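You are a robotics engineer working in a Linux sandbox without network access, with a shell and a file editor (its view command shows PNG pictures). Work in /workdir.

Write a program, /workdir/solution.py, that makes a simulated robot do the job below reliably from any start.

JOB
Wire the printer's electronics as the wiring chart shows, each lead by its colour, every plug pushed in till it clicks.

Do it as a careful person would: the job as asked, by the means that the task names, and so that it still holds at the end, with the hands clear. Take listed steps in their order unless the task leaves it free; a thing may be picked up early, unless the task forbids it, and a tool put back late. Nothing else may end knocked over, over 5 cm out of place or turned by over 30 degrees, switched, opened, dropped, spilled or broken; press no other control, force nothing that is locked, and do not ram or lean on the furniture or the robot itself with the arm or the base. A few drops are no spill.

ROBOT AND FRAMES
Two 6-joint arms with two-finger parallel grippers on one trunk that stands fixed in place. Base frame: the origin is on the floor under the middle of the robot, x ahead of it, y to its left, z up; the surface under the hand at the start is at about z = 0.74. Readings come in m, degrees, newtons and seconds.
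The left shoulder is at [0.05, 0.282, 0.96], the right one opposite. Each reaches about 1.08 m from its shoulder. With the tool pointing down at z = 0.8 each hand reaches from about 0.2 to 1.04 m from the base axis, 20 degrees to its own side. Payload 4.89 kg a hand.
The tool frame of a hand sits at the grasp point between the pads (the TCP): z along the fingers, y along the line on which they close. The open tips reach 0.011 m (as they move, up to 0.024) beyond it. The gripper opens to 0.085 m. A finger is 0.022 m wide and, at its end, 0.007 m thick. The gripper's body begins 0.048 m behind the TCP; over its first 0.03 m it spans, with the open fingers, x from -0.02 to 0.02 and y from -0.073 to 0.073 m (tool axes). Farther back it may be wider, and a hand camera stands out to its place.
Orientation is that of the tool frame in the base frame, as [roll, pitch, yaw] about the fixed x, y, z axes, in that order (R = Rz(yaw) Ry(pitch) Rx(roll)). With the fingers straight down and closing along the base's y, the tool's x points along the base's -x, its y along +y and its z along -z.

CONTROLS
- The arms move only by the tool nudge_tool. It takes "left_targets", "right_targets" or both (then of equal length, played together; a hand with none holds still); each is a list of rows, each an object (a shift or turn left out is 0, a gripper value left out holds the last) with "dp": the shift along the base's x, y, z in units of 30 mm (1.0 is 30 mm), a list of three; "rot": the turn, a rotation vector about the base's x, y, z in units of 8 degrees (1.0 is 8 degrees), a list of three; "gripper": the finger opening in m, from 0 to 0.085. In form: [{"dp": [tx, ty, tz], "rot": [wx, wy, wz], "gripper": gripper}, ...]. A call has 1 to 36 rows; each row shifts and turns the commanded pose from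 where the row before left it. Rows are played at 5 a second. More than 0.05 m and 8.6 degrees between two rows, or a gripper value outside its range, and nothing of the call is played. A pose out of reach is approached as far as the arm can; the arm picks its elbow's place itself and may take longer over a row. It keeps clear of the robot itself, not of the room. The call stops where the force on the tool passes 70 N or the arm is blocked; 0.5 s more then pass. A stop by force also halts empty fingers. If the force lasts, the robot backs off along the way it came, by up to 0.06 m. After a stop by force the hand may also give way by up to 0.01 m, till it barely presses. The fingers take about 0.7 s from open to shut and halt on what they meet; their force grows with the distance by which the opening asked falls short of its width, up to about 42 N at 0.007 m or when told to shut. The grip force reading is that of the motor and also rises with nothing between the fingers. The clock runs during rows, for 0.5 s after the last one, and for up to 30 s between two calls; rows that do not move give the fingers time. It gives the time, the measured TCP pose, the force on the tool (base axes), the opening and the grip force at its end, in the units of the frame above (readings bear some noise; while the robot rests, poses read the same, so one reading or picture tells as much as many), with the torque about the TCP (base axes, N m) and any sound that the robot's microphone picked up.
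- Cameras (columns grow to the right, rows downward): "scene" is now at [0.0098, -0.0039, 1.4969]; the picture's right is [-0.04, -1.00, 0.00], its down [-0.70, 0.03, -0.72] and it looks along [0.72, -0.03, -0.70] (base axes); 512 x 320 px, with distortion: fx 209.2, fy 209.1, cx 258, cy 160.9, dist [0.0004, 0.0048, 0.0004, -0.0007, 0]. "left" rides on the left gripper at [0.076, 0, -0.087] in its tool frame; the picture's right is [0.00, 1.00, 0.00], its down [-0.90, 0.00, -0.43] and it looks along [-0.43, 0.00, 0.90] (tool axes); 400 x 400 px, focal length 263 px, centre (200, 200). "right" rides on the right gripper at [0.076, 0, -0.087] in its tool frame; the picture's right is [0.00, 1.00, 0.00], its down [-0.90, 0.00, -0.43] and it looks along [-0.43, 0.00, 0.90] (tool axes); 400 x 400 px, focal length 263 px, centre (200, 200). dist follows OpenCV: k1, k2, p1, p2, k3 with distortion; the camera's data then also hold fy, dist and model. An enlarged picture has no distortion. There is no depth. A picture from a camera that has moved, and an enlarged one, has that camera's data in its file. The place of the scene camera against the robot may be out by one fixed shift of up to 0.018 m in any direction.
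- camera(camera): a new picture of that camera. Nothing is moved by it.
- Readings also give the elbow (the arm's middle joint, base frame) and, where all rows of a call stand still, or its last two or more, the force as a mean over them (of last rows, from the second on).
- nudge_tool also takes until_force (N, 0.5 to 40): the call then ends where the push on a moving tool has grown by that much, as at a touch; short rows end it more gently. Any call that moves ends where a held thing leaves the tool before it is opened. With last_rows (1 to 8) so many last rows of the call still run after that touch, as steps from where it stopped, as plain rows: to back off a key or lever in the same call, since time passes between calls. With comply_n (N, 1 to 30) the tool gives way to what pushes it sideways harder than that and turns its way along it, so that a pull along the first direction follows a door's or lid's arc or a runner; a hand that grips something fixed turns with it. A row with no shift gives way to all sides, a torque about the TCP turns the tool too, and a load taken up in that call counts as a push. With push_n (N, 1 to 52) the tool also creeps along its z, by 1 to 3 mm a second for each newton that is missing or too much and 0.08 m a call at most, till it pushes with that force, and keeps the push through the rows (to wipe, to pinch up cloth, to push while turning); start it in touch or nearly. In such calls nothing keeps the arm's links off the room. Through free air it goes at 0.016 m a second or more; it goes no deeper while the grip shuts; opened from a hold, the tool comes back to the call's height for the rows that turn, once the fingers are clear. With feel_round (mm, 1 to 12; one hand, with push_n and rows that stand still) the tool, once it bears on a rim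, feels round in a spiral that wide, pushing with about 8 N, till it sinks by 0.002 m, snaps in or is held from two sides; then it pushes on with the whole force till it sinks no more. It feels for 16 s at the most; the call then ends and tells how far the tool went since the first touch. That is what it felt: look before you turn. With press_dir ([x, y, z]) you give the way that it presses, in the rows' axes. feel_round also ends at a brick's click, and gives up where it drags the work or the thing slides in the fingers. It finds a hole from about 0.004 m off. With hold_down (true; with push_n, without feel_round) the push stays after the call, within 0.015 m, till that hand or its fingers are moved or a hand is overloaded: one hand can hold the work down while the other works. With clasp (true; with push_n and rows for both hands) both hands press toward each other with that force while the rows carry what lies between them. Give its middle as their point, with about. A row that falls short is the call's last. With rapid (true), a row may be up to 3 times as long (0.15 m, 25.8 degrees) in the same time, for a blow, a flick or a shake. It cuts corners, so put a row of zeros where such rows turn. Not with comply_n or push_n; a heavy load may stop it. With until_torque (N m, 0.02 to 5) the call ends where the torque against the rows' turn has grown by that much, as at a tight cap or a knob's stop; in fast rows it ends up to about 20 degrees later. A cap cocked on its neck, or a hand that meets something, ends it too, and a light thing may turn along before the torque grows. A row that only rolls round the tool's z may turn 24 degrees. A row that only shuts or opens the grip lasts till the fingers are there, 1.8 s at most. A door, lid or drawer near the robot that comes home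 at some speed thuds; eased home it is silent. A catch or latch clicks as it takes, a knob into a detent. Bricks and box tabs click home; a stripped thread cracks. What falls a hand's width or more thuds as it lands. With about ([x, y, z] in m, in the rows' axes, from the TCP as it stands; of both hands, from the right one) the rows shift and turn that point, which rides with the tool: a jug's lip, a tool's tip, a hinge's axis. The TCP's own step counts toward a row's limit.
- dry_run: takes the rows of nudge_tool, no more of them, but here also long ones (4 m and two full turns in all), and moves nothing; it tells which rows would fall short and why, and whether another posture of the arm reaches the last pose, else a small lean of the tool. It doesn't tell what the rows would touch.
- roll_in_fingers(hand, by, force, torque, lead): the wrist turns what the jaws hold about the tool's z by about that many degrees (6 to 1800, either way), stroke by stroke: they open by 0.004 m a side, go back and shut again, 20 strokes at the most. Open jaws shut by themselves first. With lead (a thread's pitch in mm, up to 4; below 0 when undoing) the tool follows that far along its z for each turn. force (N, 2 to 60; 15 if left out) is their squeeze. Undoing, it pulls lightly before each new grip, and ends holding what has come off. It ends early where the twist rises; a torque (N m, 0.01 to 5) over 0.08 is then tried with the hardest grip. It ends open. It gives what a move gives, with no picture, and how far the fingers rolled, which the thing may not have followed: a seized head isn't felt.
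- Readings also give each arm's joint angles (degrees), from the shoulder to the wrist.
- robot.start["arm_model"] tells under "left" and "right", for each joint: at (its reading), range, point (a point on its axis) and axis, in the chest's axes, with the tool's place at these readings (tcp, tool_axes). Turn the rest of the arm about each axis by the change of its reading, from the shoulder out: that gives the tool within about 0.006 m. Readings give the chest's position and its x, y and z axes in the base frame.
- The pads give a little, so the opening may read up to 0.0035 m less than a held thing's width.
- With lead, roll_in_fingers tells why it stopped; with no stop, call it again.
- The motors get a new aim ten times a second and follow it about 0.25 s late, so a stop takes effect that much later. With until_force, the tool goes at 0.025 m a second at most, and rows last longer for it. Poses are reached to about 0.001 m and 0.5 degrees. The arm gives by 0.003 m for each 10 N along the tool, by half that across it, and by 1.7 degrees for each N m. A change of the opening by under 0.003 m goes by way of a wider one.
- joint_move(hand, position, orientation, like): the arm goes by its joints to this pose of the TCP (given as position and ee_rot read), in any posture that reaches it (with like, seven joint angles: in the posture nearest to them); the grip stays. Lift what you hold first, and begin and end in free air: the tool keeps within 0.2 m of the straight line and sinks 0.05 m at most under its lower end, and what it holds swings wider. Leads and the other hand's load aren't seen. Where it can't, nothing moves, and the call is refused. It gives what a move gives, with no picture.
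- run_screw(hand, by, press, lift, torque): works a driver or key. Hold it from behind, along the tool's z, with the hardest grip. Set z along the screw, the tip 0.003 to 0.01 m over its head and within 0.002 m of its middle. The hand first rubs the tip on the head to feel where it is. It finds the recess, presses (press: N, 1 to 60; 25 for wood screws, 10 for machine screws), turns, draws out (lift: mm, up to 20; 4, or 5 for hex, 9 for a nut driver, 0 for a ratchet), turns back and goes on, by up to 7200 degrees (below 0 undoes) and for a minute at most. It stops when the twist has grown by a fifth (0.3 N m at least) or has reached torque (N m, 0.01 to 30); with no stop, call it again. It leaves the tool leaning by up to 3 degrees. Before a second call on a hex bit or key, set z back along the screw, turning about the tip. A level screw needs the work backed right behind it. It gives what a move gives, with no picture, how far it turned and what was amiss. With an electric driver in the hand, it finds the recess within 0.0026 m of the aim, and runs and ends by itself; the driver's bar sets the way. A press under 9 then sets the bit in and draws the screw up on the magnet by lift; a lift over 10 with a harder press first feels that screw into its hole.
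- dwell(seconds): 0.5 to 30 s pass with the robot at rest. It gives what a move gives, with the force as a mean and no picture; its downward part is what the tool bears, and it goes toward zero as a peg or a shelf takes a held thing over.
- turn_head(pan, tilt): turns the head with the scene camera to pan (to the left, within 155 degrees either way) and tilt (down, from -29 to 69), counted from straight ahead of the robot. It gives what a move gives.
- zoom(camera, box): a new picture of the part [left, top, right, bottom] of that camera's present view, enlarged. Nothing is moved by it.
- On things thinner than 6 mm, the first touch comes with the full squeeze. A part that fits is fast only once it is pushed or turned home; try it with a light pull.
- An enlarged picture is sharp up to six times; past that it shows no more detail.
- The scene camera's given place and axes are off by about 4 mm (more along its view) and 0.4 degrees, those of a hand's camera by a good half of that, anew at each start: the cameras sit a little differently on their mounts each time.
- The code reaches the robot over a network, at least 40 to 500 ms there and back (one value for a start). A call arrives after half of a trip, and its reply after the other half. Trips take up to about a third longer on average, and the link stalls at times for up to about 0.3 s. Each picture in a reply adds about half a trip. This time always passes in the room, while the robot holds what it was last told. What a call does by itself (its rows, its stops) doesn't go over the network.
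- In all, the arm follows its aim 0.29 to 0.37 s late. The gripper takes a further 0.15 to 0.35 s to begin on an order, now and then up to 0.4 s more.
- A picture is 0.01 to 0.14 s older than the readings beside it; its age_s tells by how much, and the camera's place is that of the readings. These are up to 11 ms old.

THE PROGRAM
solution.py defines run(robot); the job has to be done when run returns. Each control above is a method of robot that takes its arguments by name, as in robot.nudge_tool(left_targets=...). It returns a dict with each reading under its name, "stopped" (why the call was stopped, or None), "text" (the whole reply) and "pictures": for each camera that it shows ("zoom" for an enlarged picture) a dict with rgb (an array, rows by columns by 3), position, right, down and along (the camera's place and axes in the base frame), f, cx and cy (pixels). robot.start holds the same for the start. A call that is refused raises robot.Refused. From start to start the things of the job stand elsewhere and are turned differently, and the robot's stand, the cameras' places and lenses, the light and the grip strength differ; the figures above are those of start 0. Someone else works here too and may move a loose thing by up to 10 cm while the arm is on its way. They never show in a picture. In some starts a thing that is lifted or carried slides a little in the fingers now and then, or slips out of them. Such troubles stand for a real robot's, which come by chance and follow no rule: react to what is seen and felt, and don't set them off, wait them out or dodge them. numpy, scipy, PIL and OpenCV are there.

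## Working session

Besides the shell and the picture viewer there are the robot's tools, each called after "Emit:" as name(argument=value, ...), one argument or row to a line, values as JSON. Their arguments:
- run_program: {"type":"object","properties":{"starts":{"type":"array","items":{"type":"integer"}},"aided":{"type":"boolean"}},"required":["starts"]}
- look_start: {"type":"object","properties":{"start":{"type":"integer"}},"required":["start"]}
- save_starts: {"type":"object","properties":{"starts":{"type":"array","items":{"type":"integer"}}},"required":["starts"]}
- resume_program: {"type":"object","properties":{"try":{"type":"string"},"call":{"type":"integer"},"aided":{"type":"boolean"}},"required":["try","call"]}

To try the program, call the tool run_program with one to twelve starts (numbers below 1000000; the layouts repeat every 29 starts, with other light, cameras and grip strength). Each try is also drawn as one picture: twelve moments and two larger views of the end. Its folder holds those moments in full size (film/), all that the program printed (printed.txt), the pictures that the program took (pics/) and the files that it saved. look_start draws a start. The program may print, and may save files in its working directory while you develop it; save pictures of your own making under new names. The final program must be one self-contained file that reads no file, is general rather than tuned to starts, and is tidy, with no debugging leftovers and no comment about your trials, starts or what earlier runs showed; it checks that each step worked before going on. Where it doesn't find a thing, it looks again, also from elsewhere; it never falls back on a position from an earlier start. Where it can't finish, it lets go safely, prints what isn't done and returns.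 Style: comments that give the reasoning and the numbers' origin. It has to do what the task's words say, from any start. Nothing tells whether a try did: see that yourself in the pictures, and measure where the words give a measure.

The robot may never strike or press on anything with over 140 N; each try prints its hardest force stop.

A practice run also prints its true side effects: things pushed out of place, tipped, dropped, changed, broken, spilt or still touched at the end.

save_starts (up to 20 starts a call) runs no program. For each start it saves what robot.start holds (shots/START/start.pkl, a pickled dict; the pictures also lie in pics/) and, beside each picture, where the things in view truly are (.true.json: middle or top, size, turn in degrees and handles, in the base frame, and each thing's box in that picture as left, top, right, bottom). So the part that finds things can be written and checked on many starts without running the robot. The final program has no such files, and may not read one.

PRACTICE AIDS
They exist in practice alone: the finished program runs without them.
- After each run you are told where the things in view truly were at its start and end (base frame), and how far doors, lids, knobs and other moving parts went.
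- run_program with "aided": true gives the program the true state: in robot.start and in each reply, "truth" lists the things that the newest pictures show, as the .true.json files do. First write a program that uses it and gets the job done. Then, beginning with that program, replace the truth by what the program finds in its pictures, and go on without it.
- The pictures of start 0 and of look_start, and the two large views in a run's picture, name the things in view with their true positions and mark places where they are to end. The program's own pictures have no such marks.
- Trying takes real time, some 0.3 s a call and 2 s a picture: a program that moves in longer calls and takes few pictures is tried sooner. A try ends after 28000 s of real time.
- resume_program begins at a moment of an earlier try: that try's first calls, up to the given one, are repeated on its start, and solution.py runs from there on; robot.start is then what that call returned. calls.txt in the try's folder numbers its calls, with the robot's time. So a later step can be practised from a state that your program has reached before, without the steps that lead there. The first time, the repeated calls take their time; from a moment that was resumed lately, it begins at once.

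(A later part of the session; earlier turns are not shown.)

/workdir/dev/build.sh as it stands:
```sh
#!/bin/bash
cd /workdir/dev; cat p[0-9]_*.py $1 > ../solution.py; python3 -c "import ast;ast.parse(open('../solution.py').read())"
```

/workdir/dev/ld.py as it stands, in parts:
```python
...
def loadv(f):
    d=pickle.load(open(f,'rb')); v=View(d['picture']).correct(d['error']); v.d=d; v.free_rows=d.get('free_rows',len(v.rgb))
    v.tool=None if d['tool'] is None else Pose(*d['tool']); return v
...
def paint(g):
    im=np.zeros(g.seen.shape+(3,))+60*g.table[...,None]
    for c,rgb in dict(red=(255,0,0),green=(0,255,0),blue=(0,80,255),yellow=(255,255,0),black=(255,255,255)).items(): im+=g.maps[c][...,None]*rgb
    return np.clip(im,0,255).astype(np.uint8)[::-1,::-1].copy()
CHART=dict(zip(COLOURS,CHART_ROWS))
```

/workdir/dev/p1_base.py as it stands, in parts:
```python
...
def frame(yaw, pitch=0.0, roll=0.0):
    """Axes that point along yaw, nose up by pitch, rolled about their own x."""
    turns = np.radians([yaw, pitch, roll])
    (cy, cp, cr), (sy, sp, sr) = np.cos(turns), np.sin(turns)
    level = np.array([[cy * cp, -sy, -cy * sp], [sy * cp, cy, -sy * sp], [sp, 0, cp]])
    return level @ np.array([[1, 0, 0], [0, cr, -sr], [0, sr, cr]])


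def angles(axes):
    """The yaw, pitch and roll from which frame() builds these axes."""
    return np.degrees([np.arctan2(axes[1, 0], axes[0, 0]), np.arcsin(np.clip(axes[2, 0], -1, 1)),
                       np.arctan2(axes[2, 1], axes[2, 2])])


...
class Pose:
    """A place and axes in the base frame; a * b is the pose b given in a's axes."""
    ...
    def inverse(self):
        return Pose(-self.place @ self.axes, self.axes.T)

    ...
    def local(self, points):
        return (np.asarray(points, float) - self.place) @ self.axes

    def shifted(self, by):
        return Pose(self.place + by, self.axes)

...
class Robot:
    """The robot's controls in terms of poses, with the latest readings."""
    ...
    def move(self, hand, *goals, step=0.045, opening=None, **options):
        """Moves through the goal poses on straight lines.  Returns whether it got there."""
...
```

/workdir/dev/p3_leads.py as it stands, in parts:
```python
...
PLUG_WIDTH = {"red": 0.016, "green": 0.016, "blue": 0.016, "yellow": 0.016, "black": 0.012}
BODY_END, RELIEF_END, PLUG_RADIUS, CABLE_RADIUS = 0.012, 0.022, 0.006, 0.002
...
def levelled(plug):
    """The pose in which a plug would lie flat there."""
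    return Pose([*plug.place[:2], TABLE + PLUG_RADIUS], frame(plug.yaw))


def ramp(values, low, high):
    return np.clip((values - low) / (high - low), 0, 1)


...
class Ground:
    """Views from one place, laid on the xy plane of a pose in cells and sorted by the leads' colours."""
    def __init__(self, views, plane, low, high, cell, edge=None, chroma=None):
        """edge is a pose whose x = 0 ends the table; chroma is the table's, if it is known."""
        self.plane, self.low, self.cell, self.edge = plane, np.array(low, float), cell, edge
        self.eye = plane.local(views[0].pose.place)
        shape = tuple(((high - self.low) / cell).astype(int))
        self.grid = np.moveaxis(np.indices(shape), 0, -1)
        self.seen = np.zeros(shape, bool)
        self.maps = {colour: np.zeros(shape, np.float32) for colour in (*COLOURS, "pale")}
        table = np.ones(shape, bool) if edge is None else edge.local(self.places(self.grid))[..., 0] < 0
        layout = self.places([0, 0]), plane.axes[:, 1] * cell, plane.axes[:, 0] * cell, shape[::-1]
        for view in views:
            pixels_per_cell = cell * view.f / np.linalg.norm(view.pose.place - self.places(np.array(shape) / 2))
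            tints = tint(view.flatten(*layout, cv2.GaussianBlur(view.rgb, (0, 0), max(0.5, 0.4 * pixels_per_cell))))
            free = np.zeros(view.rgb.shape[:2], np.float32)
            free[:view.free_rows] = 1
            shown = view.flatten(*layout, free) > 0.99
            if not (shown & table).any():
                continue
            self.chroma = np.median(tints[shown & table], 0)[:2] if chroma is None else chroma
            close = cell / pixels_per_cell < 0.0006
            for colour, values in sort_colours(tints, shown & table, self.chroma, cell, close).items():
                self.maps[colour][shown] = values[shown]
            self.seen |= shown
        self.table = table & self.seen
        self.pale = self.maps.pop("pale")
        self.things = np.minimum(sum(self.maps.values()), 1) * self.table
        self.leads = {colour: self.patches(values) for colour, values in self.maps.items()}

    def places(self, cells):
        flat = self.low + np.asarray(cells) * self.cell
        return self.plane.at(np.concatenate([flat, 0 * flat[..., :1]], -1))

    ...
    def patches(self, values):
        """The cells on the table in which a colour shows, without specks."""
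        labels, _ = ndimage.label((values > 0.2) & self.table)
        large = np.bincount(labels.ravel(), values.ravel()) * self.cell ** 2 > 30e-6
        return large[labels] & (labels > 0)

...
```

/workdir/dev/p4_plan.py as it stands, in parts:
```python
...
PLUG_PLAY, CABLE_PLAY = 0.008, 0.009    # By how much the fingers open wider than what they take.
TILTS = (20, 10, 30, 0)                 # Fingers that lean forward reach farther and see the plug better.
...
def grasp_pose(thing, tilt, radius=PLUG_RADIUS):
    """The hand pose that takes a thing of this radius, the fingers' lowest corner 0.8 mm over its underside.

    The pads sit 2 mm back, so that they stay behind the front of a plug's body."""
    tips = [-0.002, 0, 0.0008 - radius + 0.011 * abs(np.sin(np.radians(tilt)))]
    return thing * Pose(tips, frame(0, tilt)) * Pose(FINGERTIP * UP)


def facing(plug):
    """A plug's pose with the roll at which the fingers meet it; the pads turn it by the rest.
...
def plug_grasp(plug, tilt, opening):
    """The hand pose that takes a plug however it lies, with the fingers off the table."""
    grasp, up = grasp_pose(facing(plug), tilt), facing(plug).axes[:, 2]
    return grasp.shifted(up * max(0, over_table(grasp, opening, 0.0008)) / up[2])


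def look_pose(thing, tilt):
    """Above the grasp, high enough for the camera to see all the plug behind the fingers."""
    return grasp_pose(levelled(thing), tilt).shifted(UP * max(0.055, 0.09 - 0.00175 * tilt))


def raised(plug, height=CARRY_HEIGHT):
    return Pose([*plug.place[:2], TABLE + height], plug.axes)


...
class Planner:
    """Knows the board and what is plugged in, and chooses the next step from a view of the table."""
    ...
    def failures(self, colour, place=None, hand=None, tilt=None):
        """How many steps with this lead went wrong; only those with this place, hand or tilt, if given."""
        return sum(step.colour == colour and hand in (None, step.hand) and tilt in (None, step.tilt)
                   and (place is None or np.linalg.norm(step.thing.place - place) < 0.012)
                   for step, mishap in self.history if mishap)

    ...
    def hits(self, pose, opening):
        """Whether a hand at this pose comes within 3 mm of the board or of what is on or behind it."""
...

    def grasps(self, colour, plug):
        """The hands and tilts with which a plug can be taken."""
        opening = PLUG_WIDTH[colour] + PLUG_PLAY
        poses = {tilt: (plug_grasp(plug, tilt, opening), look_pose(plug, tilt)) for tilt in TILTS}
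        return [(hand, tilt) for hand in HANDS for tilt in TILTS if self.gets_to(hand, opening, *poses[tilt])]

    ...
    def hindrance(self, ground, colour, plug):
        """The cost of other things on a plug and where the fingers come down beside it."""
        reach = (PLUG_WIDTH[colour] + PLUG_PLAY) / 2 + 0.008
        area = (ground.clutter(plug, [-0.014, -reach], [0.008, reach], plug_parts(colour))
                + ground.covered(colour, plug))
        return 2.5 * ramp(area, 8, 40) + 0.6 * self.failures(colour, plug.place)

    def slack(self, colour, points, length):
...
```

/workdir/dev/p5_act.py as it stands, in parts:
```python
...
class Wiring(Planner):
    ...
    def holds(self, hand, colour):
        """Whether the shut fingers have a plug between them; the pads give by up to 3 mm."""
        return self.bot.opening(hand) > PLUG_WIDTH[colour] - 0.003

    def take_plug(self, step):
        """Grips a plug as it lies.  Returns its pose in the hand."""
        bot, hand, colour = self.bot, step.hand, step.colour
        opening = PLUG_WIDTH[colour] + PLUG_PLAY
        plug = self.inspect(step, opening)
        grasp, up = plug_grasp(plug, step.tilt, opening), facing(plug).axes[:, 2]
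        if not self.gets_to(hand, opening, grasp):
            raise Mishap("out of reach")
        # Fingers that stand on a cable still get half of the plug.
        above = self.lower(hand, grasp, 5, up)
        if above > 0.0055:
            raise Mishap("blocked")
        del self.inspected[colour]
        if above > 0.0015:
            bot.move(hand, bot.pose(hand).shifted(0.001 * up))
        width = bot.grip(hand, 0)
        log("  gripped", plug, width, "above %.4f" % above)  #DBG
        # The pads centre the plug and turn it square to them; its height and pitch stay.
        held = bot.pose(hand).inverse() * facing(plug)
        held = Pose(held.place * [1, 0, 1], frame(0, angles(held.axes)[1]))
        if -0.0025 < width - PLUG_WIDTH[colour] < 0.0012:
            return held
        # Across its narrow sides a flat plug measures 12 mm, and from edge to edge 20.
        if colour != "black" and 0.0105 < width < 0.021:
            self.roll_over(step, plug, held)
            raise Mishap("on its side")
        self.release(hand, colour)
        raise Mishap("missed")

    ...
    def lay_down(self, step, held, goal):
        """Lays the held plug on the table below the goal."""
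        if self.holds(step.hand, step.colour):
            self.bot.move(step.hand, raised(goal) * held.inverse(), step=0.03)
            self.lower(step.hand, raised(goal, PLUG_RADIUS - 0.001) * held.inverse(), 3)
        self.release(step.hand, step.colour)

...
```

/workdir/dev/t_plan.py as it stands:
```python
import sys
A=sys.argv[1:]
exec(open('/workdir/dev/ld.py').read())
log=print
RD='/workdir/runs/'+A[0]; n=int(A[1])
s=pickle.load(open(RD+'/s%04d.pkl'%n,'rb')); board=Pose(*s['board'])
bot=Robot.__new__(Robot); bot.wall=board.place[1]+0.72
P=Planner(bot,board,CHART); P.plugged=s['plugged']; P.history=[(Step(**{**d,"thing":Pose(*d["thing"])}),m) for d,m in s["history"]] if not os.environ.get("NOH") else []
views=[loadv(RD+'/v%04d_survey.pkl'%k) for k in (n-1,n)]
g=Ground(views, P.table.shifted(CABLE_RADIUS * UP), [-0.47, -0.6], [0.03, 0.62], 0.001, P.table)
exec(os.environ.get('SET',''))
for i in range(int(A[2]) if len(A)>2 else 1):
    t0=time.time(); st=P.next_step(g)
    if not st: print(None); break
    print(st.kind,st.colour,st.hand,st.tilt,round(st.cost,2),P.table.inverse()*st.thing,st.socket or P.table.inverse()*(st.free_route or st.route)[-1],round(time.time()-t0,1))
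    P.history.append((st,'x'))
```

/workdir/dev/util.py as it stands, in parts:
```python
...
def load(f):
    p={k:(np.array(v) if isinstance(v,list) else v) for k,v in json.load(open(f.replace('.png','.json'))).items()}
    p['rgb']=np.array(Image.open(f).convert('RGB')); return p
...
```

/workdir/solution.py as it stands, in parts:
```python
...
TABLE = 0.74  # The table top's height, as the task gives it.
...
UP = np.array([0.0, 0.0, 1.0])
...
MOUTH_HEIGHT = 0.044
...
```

```bash
cd /workdir/dev; cat > /tmp/t.py <<'E'
exec(open('/workdir/dev/ld.py').read())
log=lambda *a:None
from PIL import Image
ims=[]
for RD,n in (('/workdir/runs/032_start23',26),('/workdir/runs/032_start23',84)):
    s=pickle.load(open(RD+'/s%04d.pkl'%n,'rb')); board=Pose(*s['board'])
    bot=Robot.__new__(Robot); bot.wall=board.place[1]+0.72
    P=Planner(bot,board,CHART)
    views=[loadv(RD+'/v%04d_survey.pkl'%k) for k in (n-1,n)]
    g=Ground(views, P.table.shifted(CABLE_RADIUS * UP), [-0.47, -0.6], [0.03, 0.62], 0.001, P.table)
    im=paint(g)
    im2=np.zeros_like(im); im2[g.leads['black'][::-1,::-1]]=255
    ims+= [im[:250],im2[:250]]
Image.fromarray(np.concatenate(ims)).save('/tmp/a.png')
E
python3 /tmp/t.py; cat p2_board.py
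```

```text
# ---------------------------------------------------------------- the board

def spot_board(bot):
    """The board's rough pose from the scene camera, by its plywood and three circuit boards."""
    level, cell = TABLE + 0.025, 0.004
    view = bot.picture("scene", box_corners([0.55, -0.6, level], [1.2, 0.75, level]), "board")
    table = np.median(tint(view.flatten(np.array([0.5, -0.3, TABLE]), [0, 0.01, 0], [0.01, 0, 0],
                                        (60, 25))).reshape(-1, 3), 0)
    red_green, blue_green, _ = np.moveaxis(tint(view.rgb) - table, -1, 0)
    # The limits lie about halfway between the tints of these surfaces.
    masks = np.stack([(blue_green < -0.3) & (red_green > 0.1) & (red_green < 0.6),
                      (blue_green < -0.3) & (red_green < -0.15),
                      red_green > 0.7,
                      blue_green > 0.2], -1).astype(np.float32)
    # Plywood, green, red and blue board as (x from, x to, y from, y to) in the board's frame.
    patches = [(0.0, 0.11, -0.345, 0.345), (0.005, 0.11, -0.102, 0.102),
               (0.005, 0.092, -0.300, -0.212), (0.005, 0.092, 0.206, 0.268)]
    x, y = np.meshgrid(np.arange(-0.02, 0.13, cell), np.arange(-0.37, 0.37, cell), indexing="ij")
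    model = np.stack([(x >= a) & (x <= b) & (y >= c) & (y <= d) for a, b, c, d in patches], -1)
    model[..., 0] &= ~model[..., 1:].any(-1)
    best = (0.0, None)
    for yaw in range(-20, 21):
        area = Pose([0.85, 0.05, level], frame(yaw))
        corner = np.array([-0.35, -0.8, 0])
        flat = view.flatten(area.at(corner), area.axes[:, 1] * cell, area.axes[:, 0] * cell, (400, 175), masks)
        _, score, _, (column, row) = cv2.minMaxLoc(
            cv2.matchTemplate(flat, model.astype(np.float32), cv2.TM_CCOEFF_NORMED))
        if score > best[0]:
            place = area.at(corner + [row * cell + 0.02, column * cell + 0.37, 0])
            best = score, Pose([place[0], place[1], TABLE + MOUTH_HEIGHT], area.axes)
    log("spot_board", best)  #DBG
    return best[1] if best[0] > 0.4 else None


def mouth_in(view, mouth, slack):
    """The pixel of a white socket's dark mouth (13.6 x 6 mm) within slack of its pose, or None."""
    cell = 0.00025
    y, z = np.meshgrid(np.arange(-40, 41) * cell, np.arange(-26, 27) * cell)
    blur = max(0.0006, 0.5 * np.linalg.norm(mouth.place - view.pose.place) / view.f) / cell
    model = ndimage.gaussian_filter(((abs(y) > 0.0068) | (abs(z) > 0.003)).astype(np.float32), blur)
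    reach = int(slack / cell)
    flat = view.flatten(mouth.at([0, -(40 + reach) * cell, -(26 + reach) * cell]), mouth.axes[:, 1] * cell,
                        mouth.axes[:, 2] * cell, (81 + 2 * reach, 53 + 2 * reach))
    flat = ndimage.gaussian_filter(flat.mean(-1, dtype=np.float32), 0.0004 / cell)
    scores = cv2.matchTemplate(flat, model, cv2.TM_CCOEFF_NORMED)
    _, score, _, (column, row) = cv2.minMaxLoc(scores)
    if score < 0.8 or not (0 < column < 2 * reach and 0 < row < 2 * reach):
        return None
    peak = [(a - c) / (2 * (a - 2 * b + c))
            for a, b, c in (scores[row, column - 1:column + 2], scores[row - 1:row + 2, column])]
    return view.project(mouth.at([0, (column + peak[0] - reach) * cell, (row + peak[1] - reach) * cell]))


def socket_pose(board, name):
    return board * Pose([0, SOCKET_Y[name], 0])


def sightings(board, views, slack):
    """The white sockets' mouths that the views show, as (camera, view, place on the board, pixel)."""
    found = []
    for camera, view in views:
        for name in WHITE_SOCKETS:
            mouth = socket_pose(board, name)
            if view.shows(mouth.at([[0, 0.012, 0], [0, -0.012, 0]]), 4).all():
                pixel = mouth_in(view, mouth, slack)
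                if pixel is not None:
                    found.append((camera, view, [0, SOCKET_Y[name], 0], pixel))
    return found


def fit_board(board, seen):
    """Fits the board's pose and the cameras' mounting errors to sightings, and corrects their views.

    Returns the board, the errors, and how many mouths the fit explains for each camera."""
    # The task states how far the mounts may be off; the scene camera has an extra fixed shift.
    spread = np.array([[0.01] * 3 + [0.007] * 3] + [[0.002, 0.002, 0.003] + [0.004] * 3] * 2)

    def unpack(v):
        return Pose(v[:3], frame(v[3])), dict(zip(CAMERAS, v[4:].reshape(3, 6) * spread))

    def misses(pose, errors):
        """How far each ray passes by its mouth, in standard errors.

        The hands' places are read to 0.1 mm; a scene camera pixel spans about 1 mm."""
        return np.array([(view.correct(errors[camera]).project(pose.at(place)) - pixel) / view.f
                         * view.pose.local(pose.at(place))[2] / (0.0008 if camera == "scene" else 0.0002)
                         for camera, view, place, pixel in seen]).reshape(-1, 2)

    def misfit(v):
        return np.concatenate([[(v[2] - TABLE - MOUTH_HEIGHT) / 0.001], v[4:] / 2, misses(*unpack(v)).ravel()])

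    begin = np.concatenate([board.place, [board.yaw], np.zeros(18)])
    board, errors = unpack(least_squares(misfit, begin, loss="soft_l1", x_scale=[1e-3] * 3 + [0.1] + [1] * 18).x)
    explained = [sighting[0] for sighting, miss in zip(seen, misses(board, errors)) if np.hypot(*miss) < 2]
    log("fit_board", board, {c: "%d/%d" % (explained.count(c), sum(s[0] == c for s in seen)) for c in CAMERAS}, {c: np.round(np.r_[e[:3] * 1000, np.degrees(e[3:])], 2) for c, e in errors.items()})  #DBG
    return board, errors, {camera: explained.count(camera) for camera in CAMERAS}


def look_at_sockets(bot, hand, board):
    """Views of the mouths with one hand's camera.

    A mounting error turns with the hand while the board stays, so views from very different
    directions tell the two apart."""
    views = []
    for yaw, slope, distance in ((-40, 50, 0.25), (0, 62, 0.24), (40, 45, 0.25), (0, 22, 0.22)):
        for y in SIDE[hand] * np.arange(0.085, 0.28, 0.02) + 0.015:
            pose = bot.aim(hand, board.at([0, y, 0]), board.yaw + yaw, slope, distance, 10)
            if bot.reaches(hand, pose):
                bot.move(hand, pose, opening=0.085)
                views.append((hand, bot.picture(hand, board.at([[0, y - 0.13, 0], [0, y + 0.13, 0]]), "cal")))
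                break
    bot.park(hand)
    return views


def measure_board(bot):
    """Finds the board to about 0.3 mm and calibrates the cameras on it.  None if it isn't found."""
    bot.errors = {camera: np.zeros(6) for camera in CAMERAS}
    board = spot_board(bot)
    if board is None:
        return None
    far = [("scene", bot.picture("scene", board.at(box_corners([0, y - 0.17, 0], [0, y + 0.17, 0])), "cal"))
           for y in (-0.07, 0.19)]
    seen = sightings(board, far, 0.012)
    board = fit_board(board, seen)[0]
    # The wall on the left stands 0.72 m from the board's middle.
    bot.wall = board.place[1] + 0.72
    near = [view for hand in HANDS for view in look_at_sockets(bot, hand, board)]
    # The scene camera's errors add up to 32 mm at most; the hands see most mouths where the board truly is.
    shifts = np.arange(-0.032, 0.033, 0.008)
    board = max((board.shifted([x, y, 0]) for x in shifts for y in shifts),
                key=lambda trial: len(sightings(trial, near, 0.007)))
    board = fit_board(board, seen + sightings(board, near, 0.007))[0]
    for slack in (0.012, 0.004):
        board, bot.errors, counts = fit_board(board, sightings(board, far + near, slack))
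    return board if counts["scene"] >= 4 and min(counts[hand] for hand in HANDS) >= 7 else None


def read_chart(bot, board):
    """The pair of sockets for each colour of lead, from the bars on the chart.  None if it can't be read."""
    # Each bar's tint less that of the paper 16 mm below it, in the order of COLOURS.
    inks = np.array([[0.9, -0.1, -0.9], [-0.7, -0.5, -0.85], [-0.4, 0.55, -0.8], [0.15, -1.0, -0.45], [0, 0, -1.35]])
    view = bot.picture("scene", board.at(box_corners([0.2, -0.25, -0.08], [0.2, 0.25, 0.26])), "chart")
    # Laid on an upright plane 0.2 m behind the mouths, the bars are 100 mm long and 52 mm apart.
    cell = 0.002
    flat = view.flatten(board.at([0.2, 0.25, 0.26]), -board.axes[:, 1] * cell, -UP * cell, (250, 170))
    flat = cv2.blur(tint(flat), (35, 1))
    misfit = np.linalg.norm((flat[:-8] - flat[8:])[:, :, None] - inks, axis=-1)
    misfit = ndimage.minimum_filter1d(misfit, 9, axis=0)
    bars = np.stack([misfit[26 * row:len(misfit) - 26 * (4 - row)] for row in range(5)], 2).reshape(-1, 5, 5)
    # The three motor leads have like plugs; the yellow and the black one fit only their own sockets.
    kinds = np.array([0, 0, 0, 1, 2])
    bars[:, kinds[:, None] != kinds] = np.inf
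    bars = bars[np.argmin(bars.min(2).sum(1))]
    chart = {COLOURS[ink]: pair for ink, pair in zip(bars.argmin(1), CHART_ROWS)}
    log("chart", chart, bars.min(1))  #DBG
    return chart if len(chart) == len(COLOURS) and bars.min(1).max() < 0.7 else None
```

View /tmp/a.png

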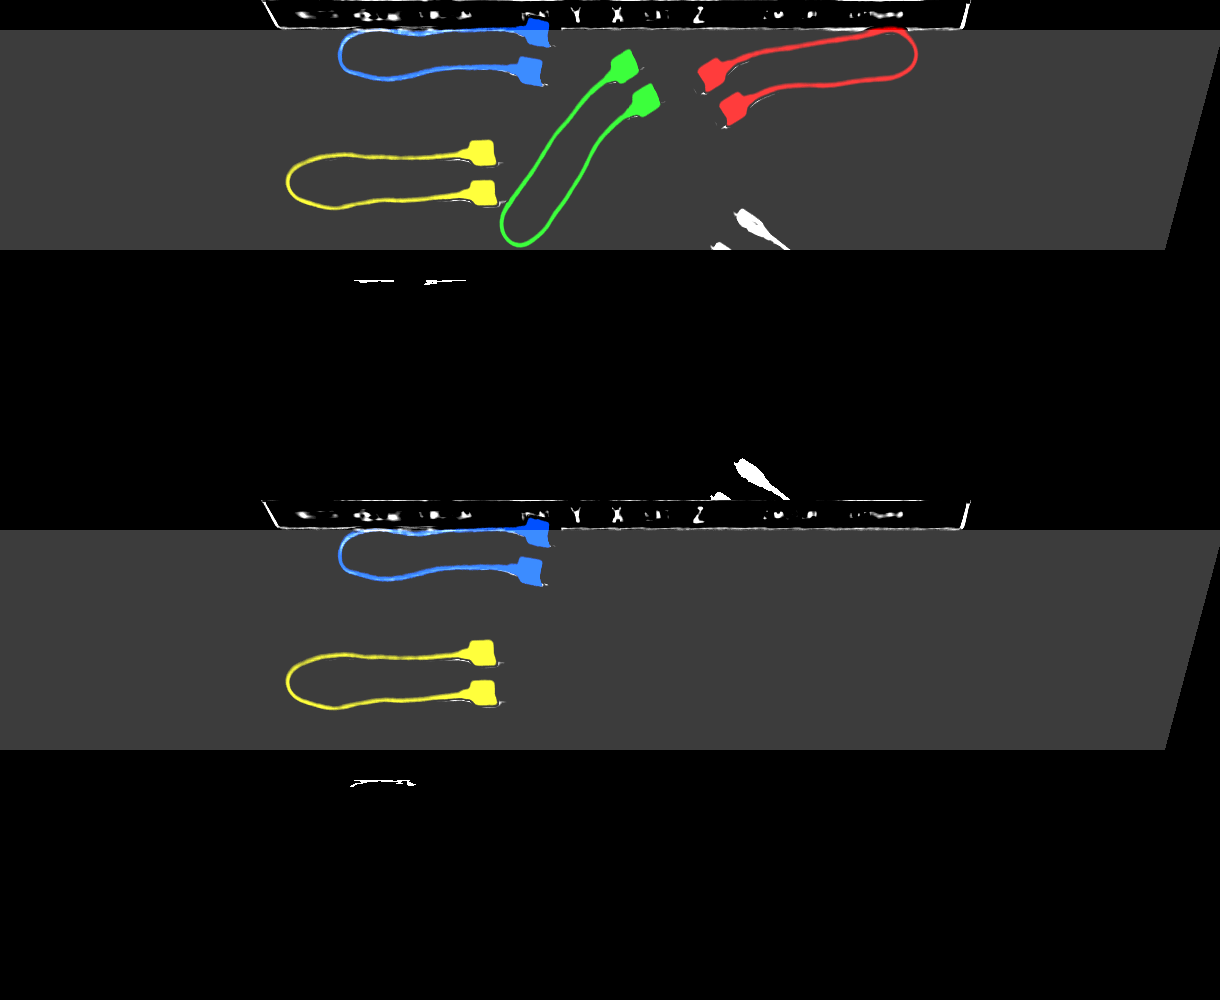

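```bash
cd /workdir/runs/031_start27; cat printed.txt; cd pics; python3 - <<'E'
from PIL import Image, ImageDraw
import glob
fs=sorted(glob.glob('*zoom.png'))
sc=[f for f in fs if Image.open(f).size[0]!=Image.open(f).size[1]][4:]
print(sc)
n=len(sc)//2
C=4
im=Image.new('RGB',(C*400,((n+C-1)//C)*250))
for i in range(n):
    a=Image.open(sc[2*i+1]).resize((400,250)); 
    ImageDraw.Draw(a).text((2,230),sc[2*i+1],fill='white')
    im.paste(a,((i%C)*400,(i//C)*250))
im.save('/tmp/a.png')
E
```

```text
The insert step of the red lead failed (slid).
The insert step of the red lead failed (on its side).
The insert step of the red lead failed (on its side).
The insert step of the red lead failed (on its side).
The insert step of the red lead failed (on its side).
The insert step of the red lead failed (on its side).
The insert step of the red lead failed (on its side).
All ten plugs have clicked in.
['030_zoom.png', '031_zoom.png', '056_zoom.png', '057_zoom.png', '081_zoom.png', '082_zoom.png', '107_zoom.png', '108_zoom.png', '127_zoom.png', '128_zoom.png', '149_zoom.png', '150_zoom.png', '175_zoom.png', '176_zoom.png', '196_zoom.png', '197_zoom.png', '221_zoom.png', '222_zoom.png', '236_zoom.png', '237_zoom.png', '251_zoom.png', '252_zoom.png', '266_zoom.png', '267_zoom.png', '287_zoom.png', '288_zoom.png', '306_zoom.png', '307_zoom.png', '329_zoom.png', '330_zoom.png', '348_zoom.png', '349_zoom.png', '363_zoom.png', '364_zoom.png', '377_zoom.png', '378_zoom.png', '391_zoom.png', '392_zoom.png', '406_zoom.png', '407_zoom.png', '427_zoom.png', '428_zoom.png', '448_zoom.png', '449_zoom.png']
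```

View /tmp/a.png

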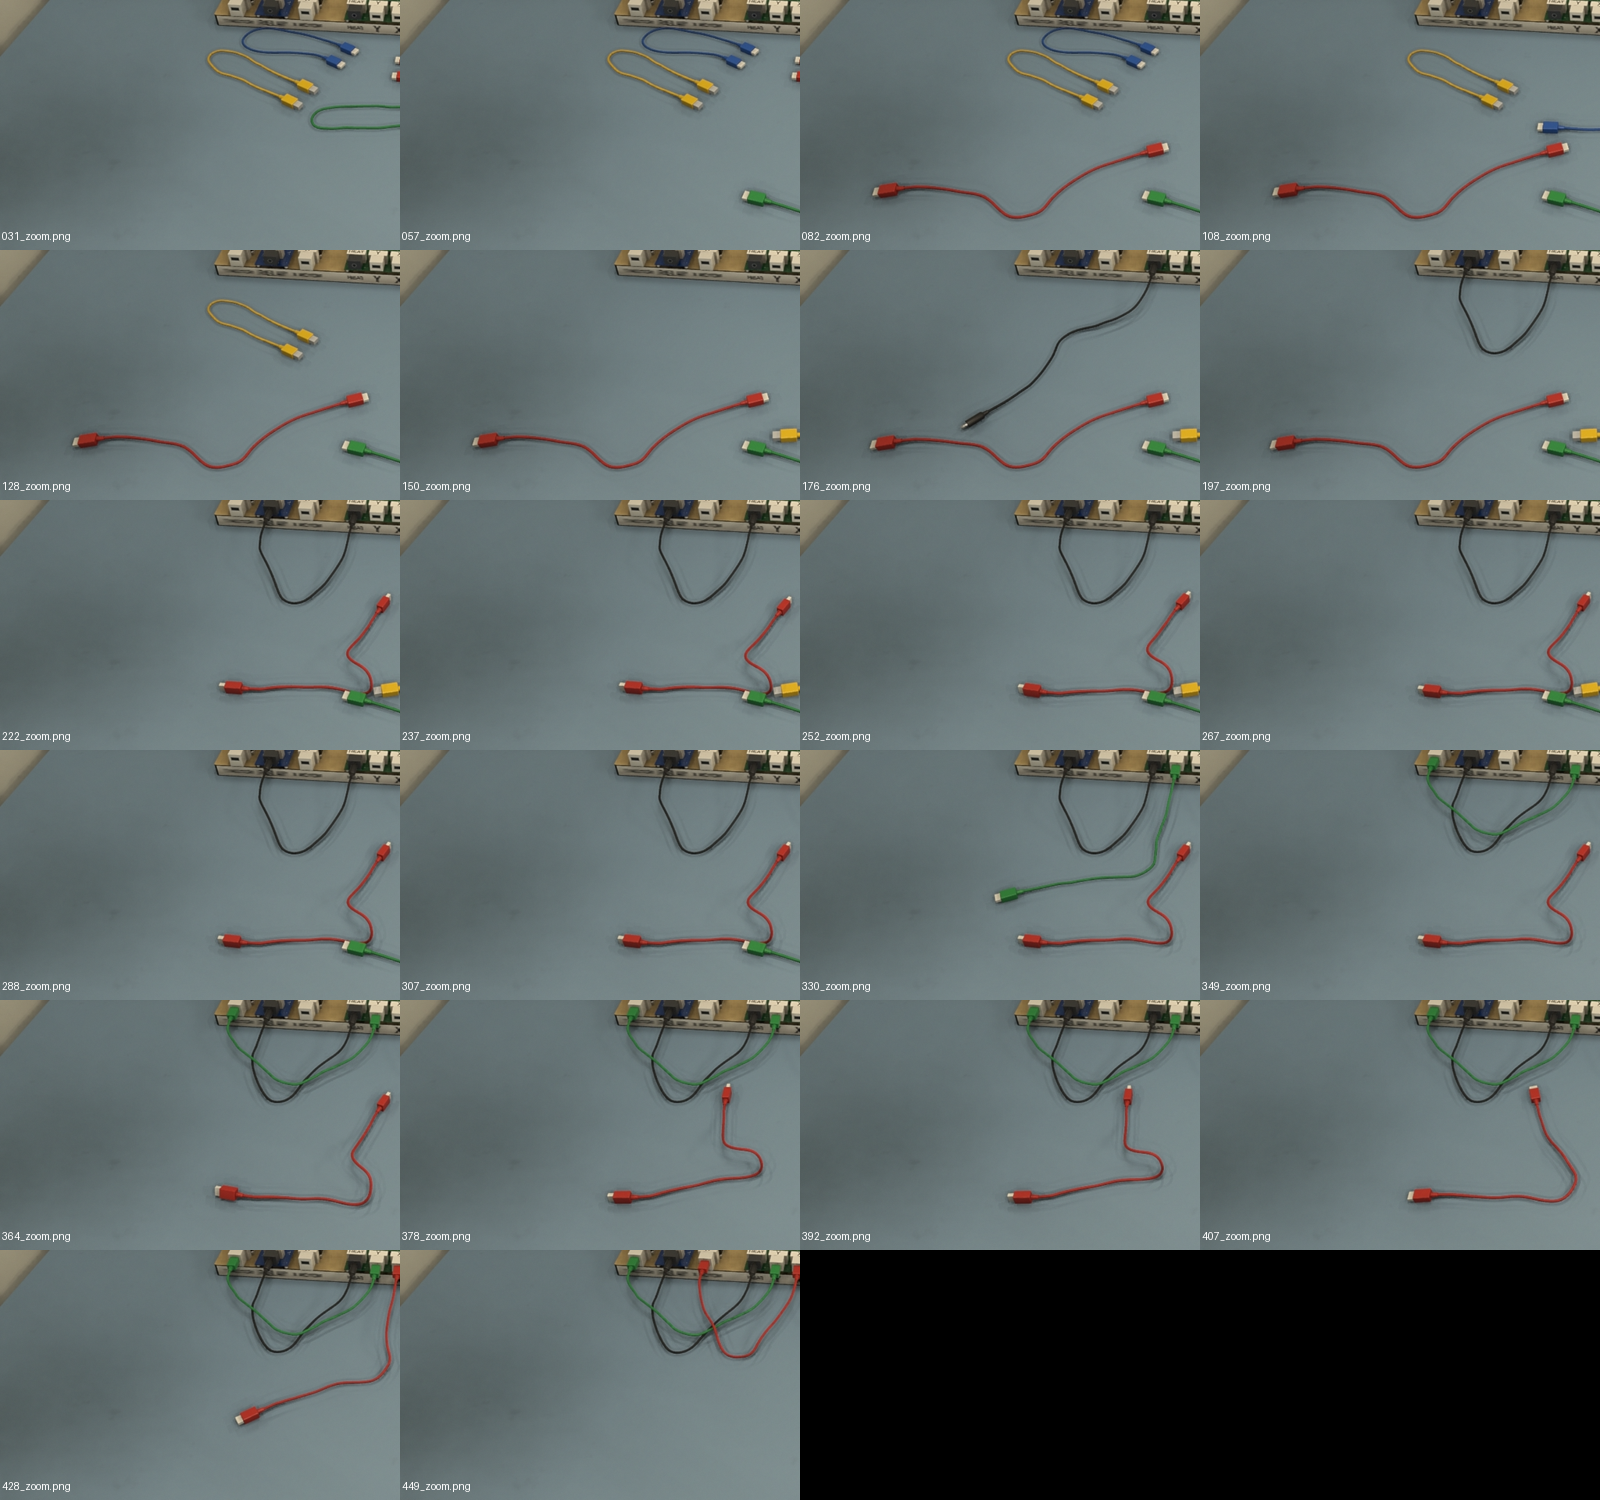

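```bash
cd /workdir/dev; python3 - <<'E'
import re
def sub(f,a,b):
    s=open(f).read(); assert s.count(a)==1,(f,a,s.count(a)); open(f,'w').write(s.replace(a,b))
sub('p4_plan.py','''    def grasps(self, colour, plug):
        """The hands and tilts with which a plug can be taken."""
        opening = PLUG_WIDTH[colour] + PLUG_PLAY
        poses = {tilt: (plug_grasp(plug, tilt, opening), look_pose(plug, tilt)) for tilt in TILTS}
''','''    def stance(self, plug, tilt, opening):
        """A plug's pose with the roll at which the fingers meet it, the hand leaning away from the board if it must.

        A lean of 12 degrees gains 0.02 m at the motors' height, and the pads still get most of the plug."""
        square = facing(plug)
        yaw, pitch, _ = angles(square.axes)
        for pose in (square, *(Pose(plug.place, frame(yaw, pitch, lean)) for lean in (-12, 12))):
            if not self.hits(plug_grasp(pose, tilt, opening), opening):
                return pose
        return square

    def grasps(self, colour, plug):
        """The hands and tilts with which a plug can be taken."""
        opening = PLUG_WIDTH[colour] + PLUG_PLAY
        poses = {tilt: (plug_grasp(self.stance(plug, tilt, opening), tilt, opening), look_pose(plug, tilt))
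                 for tilt in TILTS}
''')
sub('p4_plan.py','''    """The hand pose that takes a plug however it lies, with the fingers off the table."""
    grasp, up = grasp_pose(facing(plug), tilt), facing(plug).axes[:, 2]
''','''    """The hand pose that takes a plug square to this pose, with the fingers off the table."""
    grasp, up = grasp_pose(plug, tilt), plug.axes[:, 2]
''')
sub('p4_plan.py','''        """The cost of other things on a plug and where the fingers come down beside it."""
        reach = (PLUG_WIDTH[colour] + PLUG_PLAY) / 2 + 0.008
''','''        """The cost of other things on a plug, where the fingers come down beside it, and in the hand's way."""
        opening = PLUG_WIDTH[colour] + PLUG_PLAY
        reach = opening / 2 + 0.008
''')
sub('p4_plan.py','''        return 2.5 * ramp(area, 8, 40) + 0.6 * self.failures(colour, plug.place)
''','''        cramped = self.hits(plug_grasp(facing(plug), 0, opening), opening)
        return 2.5 * ramp(area, 8, 40) + 0.35 * cramped + 0.6 * self.failures(colour, plug.place)
''')
sub('p5_act.py','''        grasp, up = plug_grasp(plug, step.tilt, opening), facing(plug).axes[:, 2]
''','''        stance = self.stance(plug, step.tilt, opening)
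        grasp, up = plug_grasp(stance, step.tilt, opening), stance.axes[:, 2]
''')
sub('p5_act.py','''        held = bot.pose(hand).inverse() * facing(plug)
''','''        held = bot.pose(hand).inverse() * stance
''')
sub('p5_act.py','''        if self.holds(step.hand, step.colour):
            self.bot.move(step.hand, raised(goal) * held.inverse(), step=0.03)
''','''        if self.holds(step.hand, step.colour):
            goal = self.stance(levelled(goal), step.tilt, PLUG_WIDTH[step.colour] + PLUG_PLAY)
            self.bot.move(step.hand, raised(goal) * held.inverse(), step=0.03)
''')
sub('p3_leads.py','''        table = np.ones(shape, bool) if edge is None else edge.local(self.places(self.grid))[..., 0] < 0
''','''        self.depth = np.ones(shape) if edge is None else -edge.local(self.places(self.grid))[..., 0]
        table = self.depth > 0
''')
sub('p3_leads.py','''        """The cells on the table in which a colour shows, without specks."""
        labels, _ = ndimage.label((values > 0.2) & self.table)
        large = np.bincount(labels.ravel(), values.ravel()) * self.cell ** 2 > 30e-6
''','''        """The cells on the table in which a colour shows, without specks or the shade along the board's foot."""
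        labels, _ = ndimage.label((values > 0.2) & self.table)
        large = np.bincount(labels.ravel(), (values * (self.depth > 0.008)).ravel()) * self.cell ** 2 > 30e-6
''')
E
grep -n "facing\|plug_grasp" p*.py
cat > /tmp/t.py <<'E'
exec(open('/workdir/dev/ld.py').read())
log=lambda *a:None
board=Pose([0.874,0.13,TABLE+MOUTH_HEIGHT])
bot=Robot.__new__(Robot); bot.wall=board.place[1]+0.72
P=Planner(bot,board,CHART)
xs=np.arange(-0.012,-0.075,-0.006)
print('yaw   ',' '.join('%4d'%round(-x*1000) for x in xs))
for y in (-0.3,0.0,0.3):
  print('y',y)
  for yaw in range(-180,180,15):
    row=[]
    for x in xs:
        p=P.table*Pose([x,y,PLUG_RADIUS],frame(yaw))
        g=P.grasps('red',p)
        sq=[t for h,t in g if abs(angles(P.stance(p,t,0.024).axes)[2])<1]
        row.append('%d/%d'%(len(sq),len(g)) if g else '.')
    print('%6d'%yaw,' '.join('%4s'%r for r in row))
E
python3 /tmp/t.py; python3 t_plan.py 032_start23 84 2; python3 t_plan.py 032_start23 26 3
```

```text
p4_plan.py:44:def facing(plug):
p4_plan.py:54:def plug_grasp(plug, tilt, opening):
p4_plan.py:178:        square = facing(plug)
p4_plan.py:181:            if not self.hits(plug_grasp(pose, tilt, opening), opening):
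p4_plan.py:188:        poses = {tilt: (plug_grasp(self.stance(plug, tilt, opening), tilt, opening), look_pose(plug, tilt))
p4_plan.py:239:        cramped = self.hits(plug_grasp(facing(plug), 0, opening), opening)
p5_act.py:105:        grasp, up = plug_grasp(stance, step.tilt, opening), stance.axes[:, 2]
yaw      12   18   24   30   36   42   48   54   60   66   72
y -0.3
  -180    .    .    .    .    .    .    .    .    .    .    .
  -165    .    .    .    .    .    .    .    .    .    .    .
  -150    .    .  0/1  0/1  1/1  1/1  1/1  1/1  1/1  1/1  1/1
  -135    .    .    .  0/1  0/1  0/1  1/1  1/1  1/1  1/1  1/2
  -120    .    .    .    .  0/1  0/1  0/2  1/3  1/3  2/3  3/3
  -105    .    .    .    .  0/2  0/3  0/3  0/4  2/4  3/4  4/4
   -90    .    .    .  0/2  0/2  0/5  0/5  2/5  5/5  6/6  6/6
   -75    .    .    .  0/5  0/5  0/6  4/6  5/6  6/6  6/6  6/6
   -60    .    .  0/5  0/6  4/6  4/6  5/6  6/6  6/6  6/6  6/6
   -45    .  0/4  0/5  2/6  4/6  5/6  6/6  6/6  6/6  6/6  7/7
   -30    .  2/5  4/6  4/6  5/6  6/6  6/6  6/6  6/6  6/6  7/7
   -15  3/4  3/4  5/6  6/6  6/6  6/6  6/6  6/6  6/6  6/6  6/6
     0  4/4  5/5  5/5  5/5  6/6  6/6  6/6  6/6  6/6  6/6  6/6
    15  3/3  4/4  5/5  5/5  5/5  5/5  5/5  6/6  6/6  6/6  6/6
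    30    .  3/3  3/4  3/4  4/4  4/4  4/4  4/4  4/4  5/5  5/5
    45    .  0/2  2/3  2/4  3/4  3/4  4/4  4/4  4/4  4/4  4/4
    60    .  0/2  1/3  1/4  2/4  2/4  3/4  4/4  4/4  4/4  4/4
    75    .    .  0/2  0/4  0/4  0/4  2/4  3/4  4/4  4/4  4/4
    90    .    .    .  0/4  0/4  0/4  0/4  4/4  4/4  4/4  4/4
   105    .    .    .    .  0/2  0/3  0/3  0/4  2/4  3/4  4/4
   120    .    .    .    .  0/1  0/2  0/3  1/3  1/3  2/4  3/4
   135    .    .    .  0/1  0/1  0/2  1/3  1/3  2/3  2/3  2/3
   150    .    .  0/1  0/1  0/2  0/2  1/2  1/2  1/2  1/2  1/3
   165    .  0/1  0/1  0/1  1/1  1/1  1/1  1/1  1/1  1/1  1/1
y 0.0
  -180    .    .  1/1  1/1  1/1  1/1  1/1  1/1  1/1  1/1  1/1
  -165    .    .    .  0/1  1/1  1/1  1/1  1/1  1/1  1/1  1/1
  -150    .    .    .    .  0/1  0/1  1/1  1/1  1/1  1/1  1/1
  -135    .    .    .    .    .  0/1  1/1  1/1  1/1  1/1  1/2
  -120    .    .    .    .    .  0/1  0/2  1/3  1/3  2/4  3/4
  -105    .    .    .    .    .  0/3  0/3  0/4  2/4  3/4  4/4
   -90    .    .    .  0/1  0/1  0/4  0/4  2/4  4/4  4/4  4/4
   -75    .    .    .  0/2  0/3  0/4  2/4  3/4  4/4  4/4  4/4
   -60    .    .  0/1  0/3  1/3  2/4  3/4  4/4  4/4  4/4  4/4
   -45    .    .  0/2  1/3  2/4  3/4  4/4  4/4  4/4  4/4  5/5
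   -30    .  1/3  2/4  3/5  4/5  5/5  6/6  6/6  6/6  6/6  6/6
   -15  1/1  3/4  5/6  6/6  6/6  6/6  6/6  6/6  7/7  7/7  7/7
     0  5/5  6/6  6/6  6/6  6/6  6/6  6/6  7/7  7/7  7/7  7/7
    15  2/2  4/5  5/6  6/6  6/6  7/7  7/7  7/7  7/7  7/7  7/7
    30    .  2/5  4/6  4/6  5/6  7/7  7/7  7/7  7/7  7/7  7/7
    45    .    .  0/4  2/5  4/6  6/7  7/7  7/7  7/7  7/7  7/7
    60    .    .  0/2  0/5  2/5  4/6  6/7  7/7  7/7  7/7  7/7
    75    .    .    .  0/3  0/5  0/6  4/6  5/6  7/7  7/7  7/7
    90    .    .    .  0/1  0/1  0/6  0/6  2/6  6/6  6/6  7/7
   105    .    .    .    .    .  0/3  0/3  0/5  2/5  4/6  6/6
   120    .    .    .    .    .  0/1  0/2  1/3  1/3  2/3  3/3
   135    .    .    .    .    .  0/1  1/1  1/1  1/1  1/1  1/2
   150    .    .    .    .  0/1  0/1  1/1  1/1  1/1  1/1  1/1
   165    .    .    .    .    .    .    .    .    .    .    .
y 0.3
  -180    .    .  1/1  1/1  1/1  1/1  1/1  1/1  1/1  1/1  1/1
  -165    .    .    .    .    .    .    .    .    .    .    .
  -150    .    .    .    .  1/1  1/2  1/2  1/2  1/2  1/2  1/3
  -135    .    .    .    .    .  0/1  1/2  1/3  2/3  2/3  2/3
  -120    .    .    .    .    .  0/1  0/2  1/3  1/3  2/4  3/4
  -105    .    .    .    .    .  0/3  0/3  0/4  2/4  3/4  4/4
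   -90    .    .    .  0/3  0/3  0/4  0/4  4/4  4/4  4/4  4/4
   -75    .    .    .  0/3  0/3  0/4  2/4  3/4  4/4  4/4  4/4
   -60    .    .  0/1  1/3  2/3  2/4  3/4  4/4  4/4  4/4  4/4
   -45    .    .  2/2  2/3  3/4  3/4  4/4  4/4  4/4  4/4  4/4
   -30    .  3/3  3/4  3/4  4/4  4/4  4/4  4/4  4/4  4/4  4/4
   -15  3/3  4/4  4/4  4/4  4/4  4/4  4/4  4/4  4/4  4/4  4/4
     0  3/3  4/4  4/4  4/4  4/4  4/4  4/4  4/4  4/4  4/4  4/4
    15  3/3  4/4  4/4  4/4  4/4  4/4  4/4  4/4  4/4  4/4  4/4
    30    .  3/3  3/4  3/4  4/4  4/4  4/4  4/4  4/4  4/4  4/4
    45    .    .  2/2  2/3  3/4  3/4  4/4  4/4  4/4  4/4  4/4
    60    .    .  0/1  0/3  2/3  2/4  3/4  4/4  4/4  4/4  4/4
    75    .    .    .  0/3  0/3  0/4  2/4  3/4  4/4  4/4  4/4
    90    .    .    .  0/2  0/3  0/4  0/4  4/4  4/4  4/4  4/4
   105    .    .    .    .    .  0/3  0/3  0/4  2/4  3/4  4/4
   120    .    .    .    .    .  0/1  0/2  1/3  1/3  2/3  3/3
   135    .    .    .    .    .  0/1  1/1  1/1  1/1  1/1  1/2
   150    .    .    .    .  1/1  1/1  1/1  1/1  1/1  1/1  1/1
   165    .    .  1/1  1/1  1/1  1/1  1/1  1/1  1/1  1/1  1/1
  agenda [(-0.03, 'blue', 'in'), (-0.03, 'yellow', 'in'), (0.15, 'blue', 'clear'), (0.15, 'yellow', 'clear')] [('red', 'black'), ('green', 'black')]
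  plugs blue [([-0.0467 0.0877 0.0058 | -98.5 0.0 0.0], 4, 0.3), ([-0.0080 0.0799 0.0058 | -96.7 0.0 0.0], 0, 0.3)]
insert blue left 20 1.27 [-0.0467 0.0877 0.0058 | -98.5 0.0 0.0] Z MOTOR 1.0
  agenda [(-0.03, 'blue', 'in'), (-0.03, 'yellow', 'in'), (0.15, 'blue', 'clear'), (0.15, 'yellow', 'clear')] [('red', 'black'), ('green', 'black')]
  plugs blue [([-0.0467 0.0877 0.0058 | -98.5 0.0 0.0], 4, 0.9), ([-0.0080 0.0799 0.0058 | -96.7 0.0 0.0], 0, 0.3)]
insert blue left 30 2.27 [-0.0467 0.0877 0.0058 | -98.5 0.0 0.0] Z MOTOR 1.1
  agenda [(0.65, 'blue', 'clear'), (0.65, 'yellow', 'clear'), (0.7, 'black', 'clear'), (0.7, 'red', 'clear')] []
  plugs blue [([-0.0467 0.0877 0.0058 | -98.5 0.0 0.0], 4, 0.3), ([-0.0080 0.0798 0.0058 | -96.9 0.0 0.0], 0, 0.3)]
clear blue left 20 0.88 [-0.0467 0.0877 0.0058 | -98.5 0.0 0.0] [-0.3800 0.2000 0.0638 | 90.0 0.0 0.0] 1.4
  agenda [(0.65, 'blue', 'clear'), (0.65, 'yellow', 'clear'), (0.7, 'black', 'clear'), (0.7, 'red', 'clear')] []
  plugs blue [([-0.0467 0.0877 0.0058 | -98.5 0.0 0.0], 4, 0.9), ([-0.0080 0.0798 0.0058 | -96.9 0.0 0.0], 0, 0.3)]
clear blue left 10 1.87 [-0.0467 0.0877 0.0058 | -98.5 0.0 0.0] [-0.3800 0.2000 0.0638 | 90.0 0.0 0.0] 1.5
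  agenda [(0.65, 'blue', 'clear'), (0.65, 'yellow', 'clear'), (0.7, 'black', 'clear'), (0.7, 'red', 'clear')] []
  plugs blue [([-0.0467 0.0877 0.0058 | -98.5 0.0 0.0], 4, 1.5), ([-0.0080 0.0798 0.0058 | -96.9 0.0 0.0], 0, 0.3)]
tow blue left 0 2.58 [-0.0495 0.2373 0.0020 | 86.5 0.0 0.0] [-0.2395 0.2376 0.0020 | 86.5 0.0 0.0] 4.9
```

```bash
cd /workdir/dev; ./build.sh
```

```text
(no output)
```

Emit:
run_program(
  starts=[52,81],
  aided=true,
)

```text
start 52: the program ran to its end; ended at 728 s after 309 calls; force stops 0; side effects: none; picture: runs/033_start52/film.png
truly, at the start (base frame, m): red lead middle [0.842, -0.08, 0.743]; red plug middle [0.791, 0.015, 0.746], turned 33.0 degrees; red plug middle [0.825, 0.037, 0.746], turned 33.0 degrees; green lead middle [0.735, 0.19, 0.743]; green plug middle [0.799, 0.103, 0.746], turned -148.0 degrees; green plug middle [0.832, 0.125, 0.746], turned -148.0 degrees; blue lead middle [0.853, 0.326, 0.743]; blue plug middle [0.828, 0.218, 0.746], turned 169.0 degrees; blue plug middle [0.867, 0.21, 0.746], turned 170.0 degrees; yellow lead middle [0.724, 0.377, 0.743]; yellow plug middle [0.707, 0.263, 0.746], turned -178.0 degrees; yellow plug middle [0.747, 0.264, 0.746], turned -178.0 degrees; black lead middle [0.598, -0.083, 0.743]; black plug middle [0.646, 0.022, 0.746], turned -35.0 degrees; black plug middle [0.679, -0.002, 0.746], turned -35.0 degrees
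truly, at the end (base frame, m): red lead middle [0.765, 0.233, 0.772]; red plug middle [0.862, 0.13, 0.784], turned -90.0 degrees; red plug middle [0.862, 0.3, 0.784], turned -90.0 degrees; green lead middle [0.775, 0.296, 0.762]; green plug middle [0.862, 0.17, 0.784], turned -90.0 degrees; green plug middle [0.862, 0.43, 0.784], turned -90.0 degrees; blue lead middle [0.756, 0.012, 0.77]; blue plug middle [0.862, 0.05, 0.784], turned -90.0 degrees; blue plug middle [0.862, -0.04, 0.784], turned -90.0 degrees; yellow lead middle [0.779, -0.017, 0.766]; yellow plug middle [0.864, 0.09, 0.784], turned -90.0 degrees; yellow plug middle [0.863, -0.125, 0.784], turned -90.0 degrees; black lead middle [0.757, 0.289, 0.761]; black plug middle [0.863, 0.365, 0.784], turned -90.0 degrees; black plug middle [0.863, 0.21, 0.784], turned -90.0 degrees
The insert step of the yellow lead failed (out of reach).
All ten plugs have clicked in.

start 81: the program ran to its end; ended at 680 s after 270 calls; force stops 0; side effects: none; picture: runs/033_start81/film.png
truly, at the start (base frame, m): red lead middle [0.842, -0.08, 0.743]; red plug middle [0.791, 0.015, 0.746], turned 33.0 degrees; red plug middle [0.825, 0.037, 0.746], turned 33.0 degrees; green lead middle [0.735, 0.19, 0.743]; green plug middle [0.799, 0.103, 0.746], turned -148.0 degrees; green plug middle [0.832, 0.125, 0.746], turned -148.0 degrees; blue lead middle [0.853, 0.326, 0.743]; blue plug middle [0.828, 0.218, 0.746], turned 169.0 degrees; blue plug middle [0.867, 0.21, 0.746], turned 170.0 degrees; yellow lead middle [0.724, 0.377, 0.743]; yellow plug middle [0.707, 0.263, 0.746], turned -178.0 degrees; yellow plug middle [0.747, 0.264, 0.746], turned -178.0 degrees; black lead middle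 [0.598, -0.083, 0.743]; black plug middle [0.646, 0.022, 0.746], turned -35.0 degrees; black plug middle [0.679, -0.002, 0.746], turned -35.0 degrees
truly, at the end (base frame, m): red lead middle [0.762, 0.225, 0.775]; red plug middle [0.862, 0.13, 0.784], turned -90.0 degrees; red plug middle [0.862, 0.3, 0.784], turned 90.0 degrees; green lead middle [0.775, 0.296, 0.762]; green plug middle [0.862, 0.17, 0.784], turned -90.0 degrees; green plug middle [0.862, 0.43, 0.784], turned -90.0 degrees; blue lead middle [0.756, 0.003, 0.766]; blue plug middle [0.862, 0.05, 0.785], turned -90.0 degrees; blue plug middle [0.862, -0.04, 0.784], turned -90.0 degrees; yellow lead middle [0.764, -0.018, 0.766]; yellow plug middle [0.863, -0.125, 0.784], turned -90.0 degrees; yellow plug middle [0.863, 0.089, 0.784], turned -90.0 degrees; black lead middle [0.758, 0.272, 0.766]; black plug middle [0.863, 0.365, 0.784], turned -90.0 degrees; black plug middle [0.863, 0.21, 0.783], turned -90.0 degrees
All ten plugs have clicked in.
```

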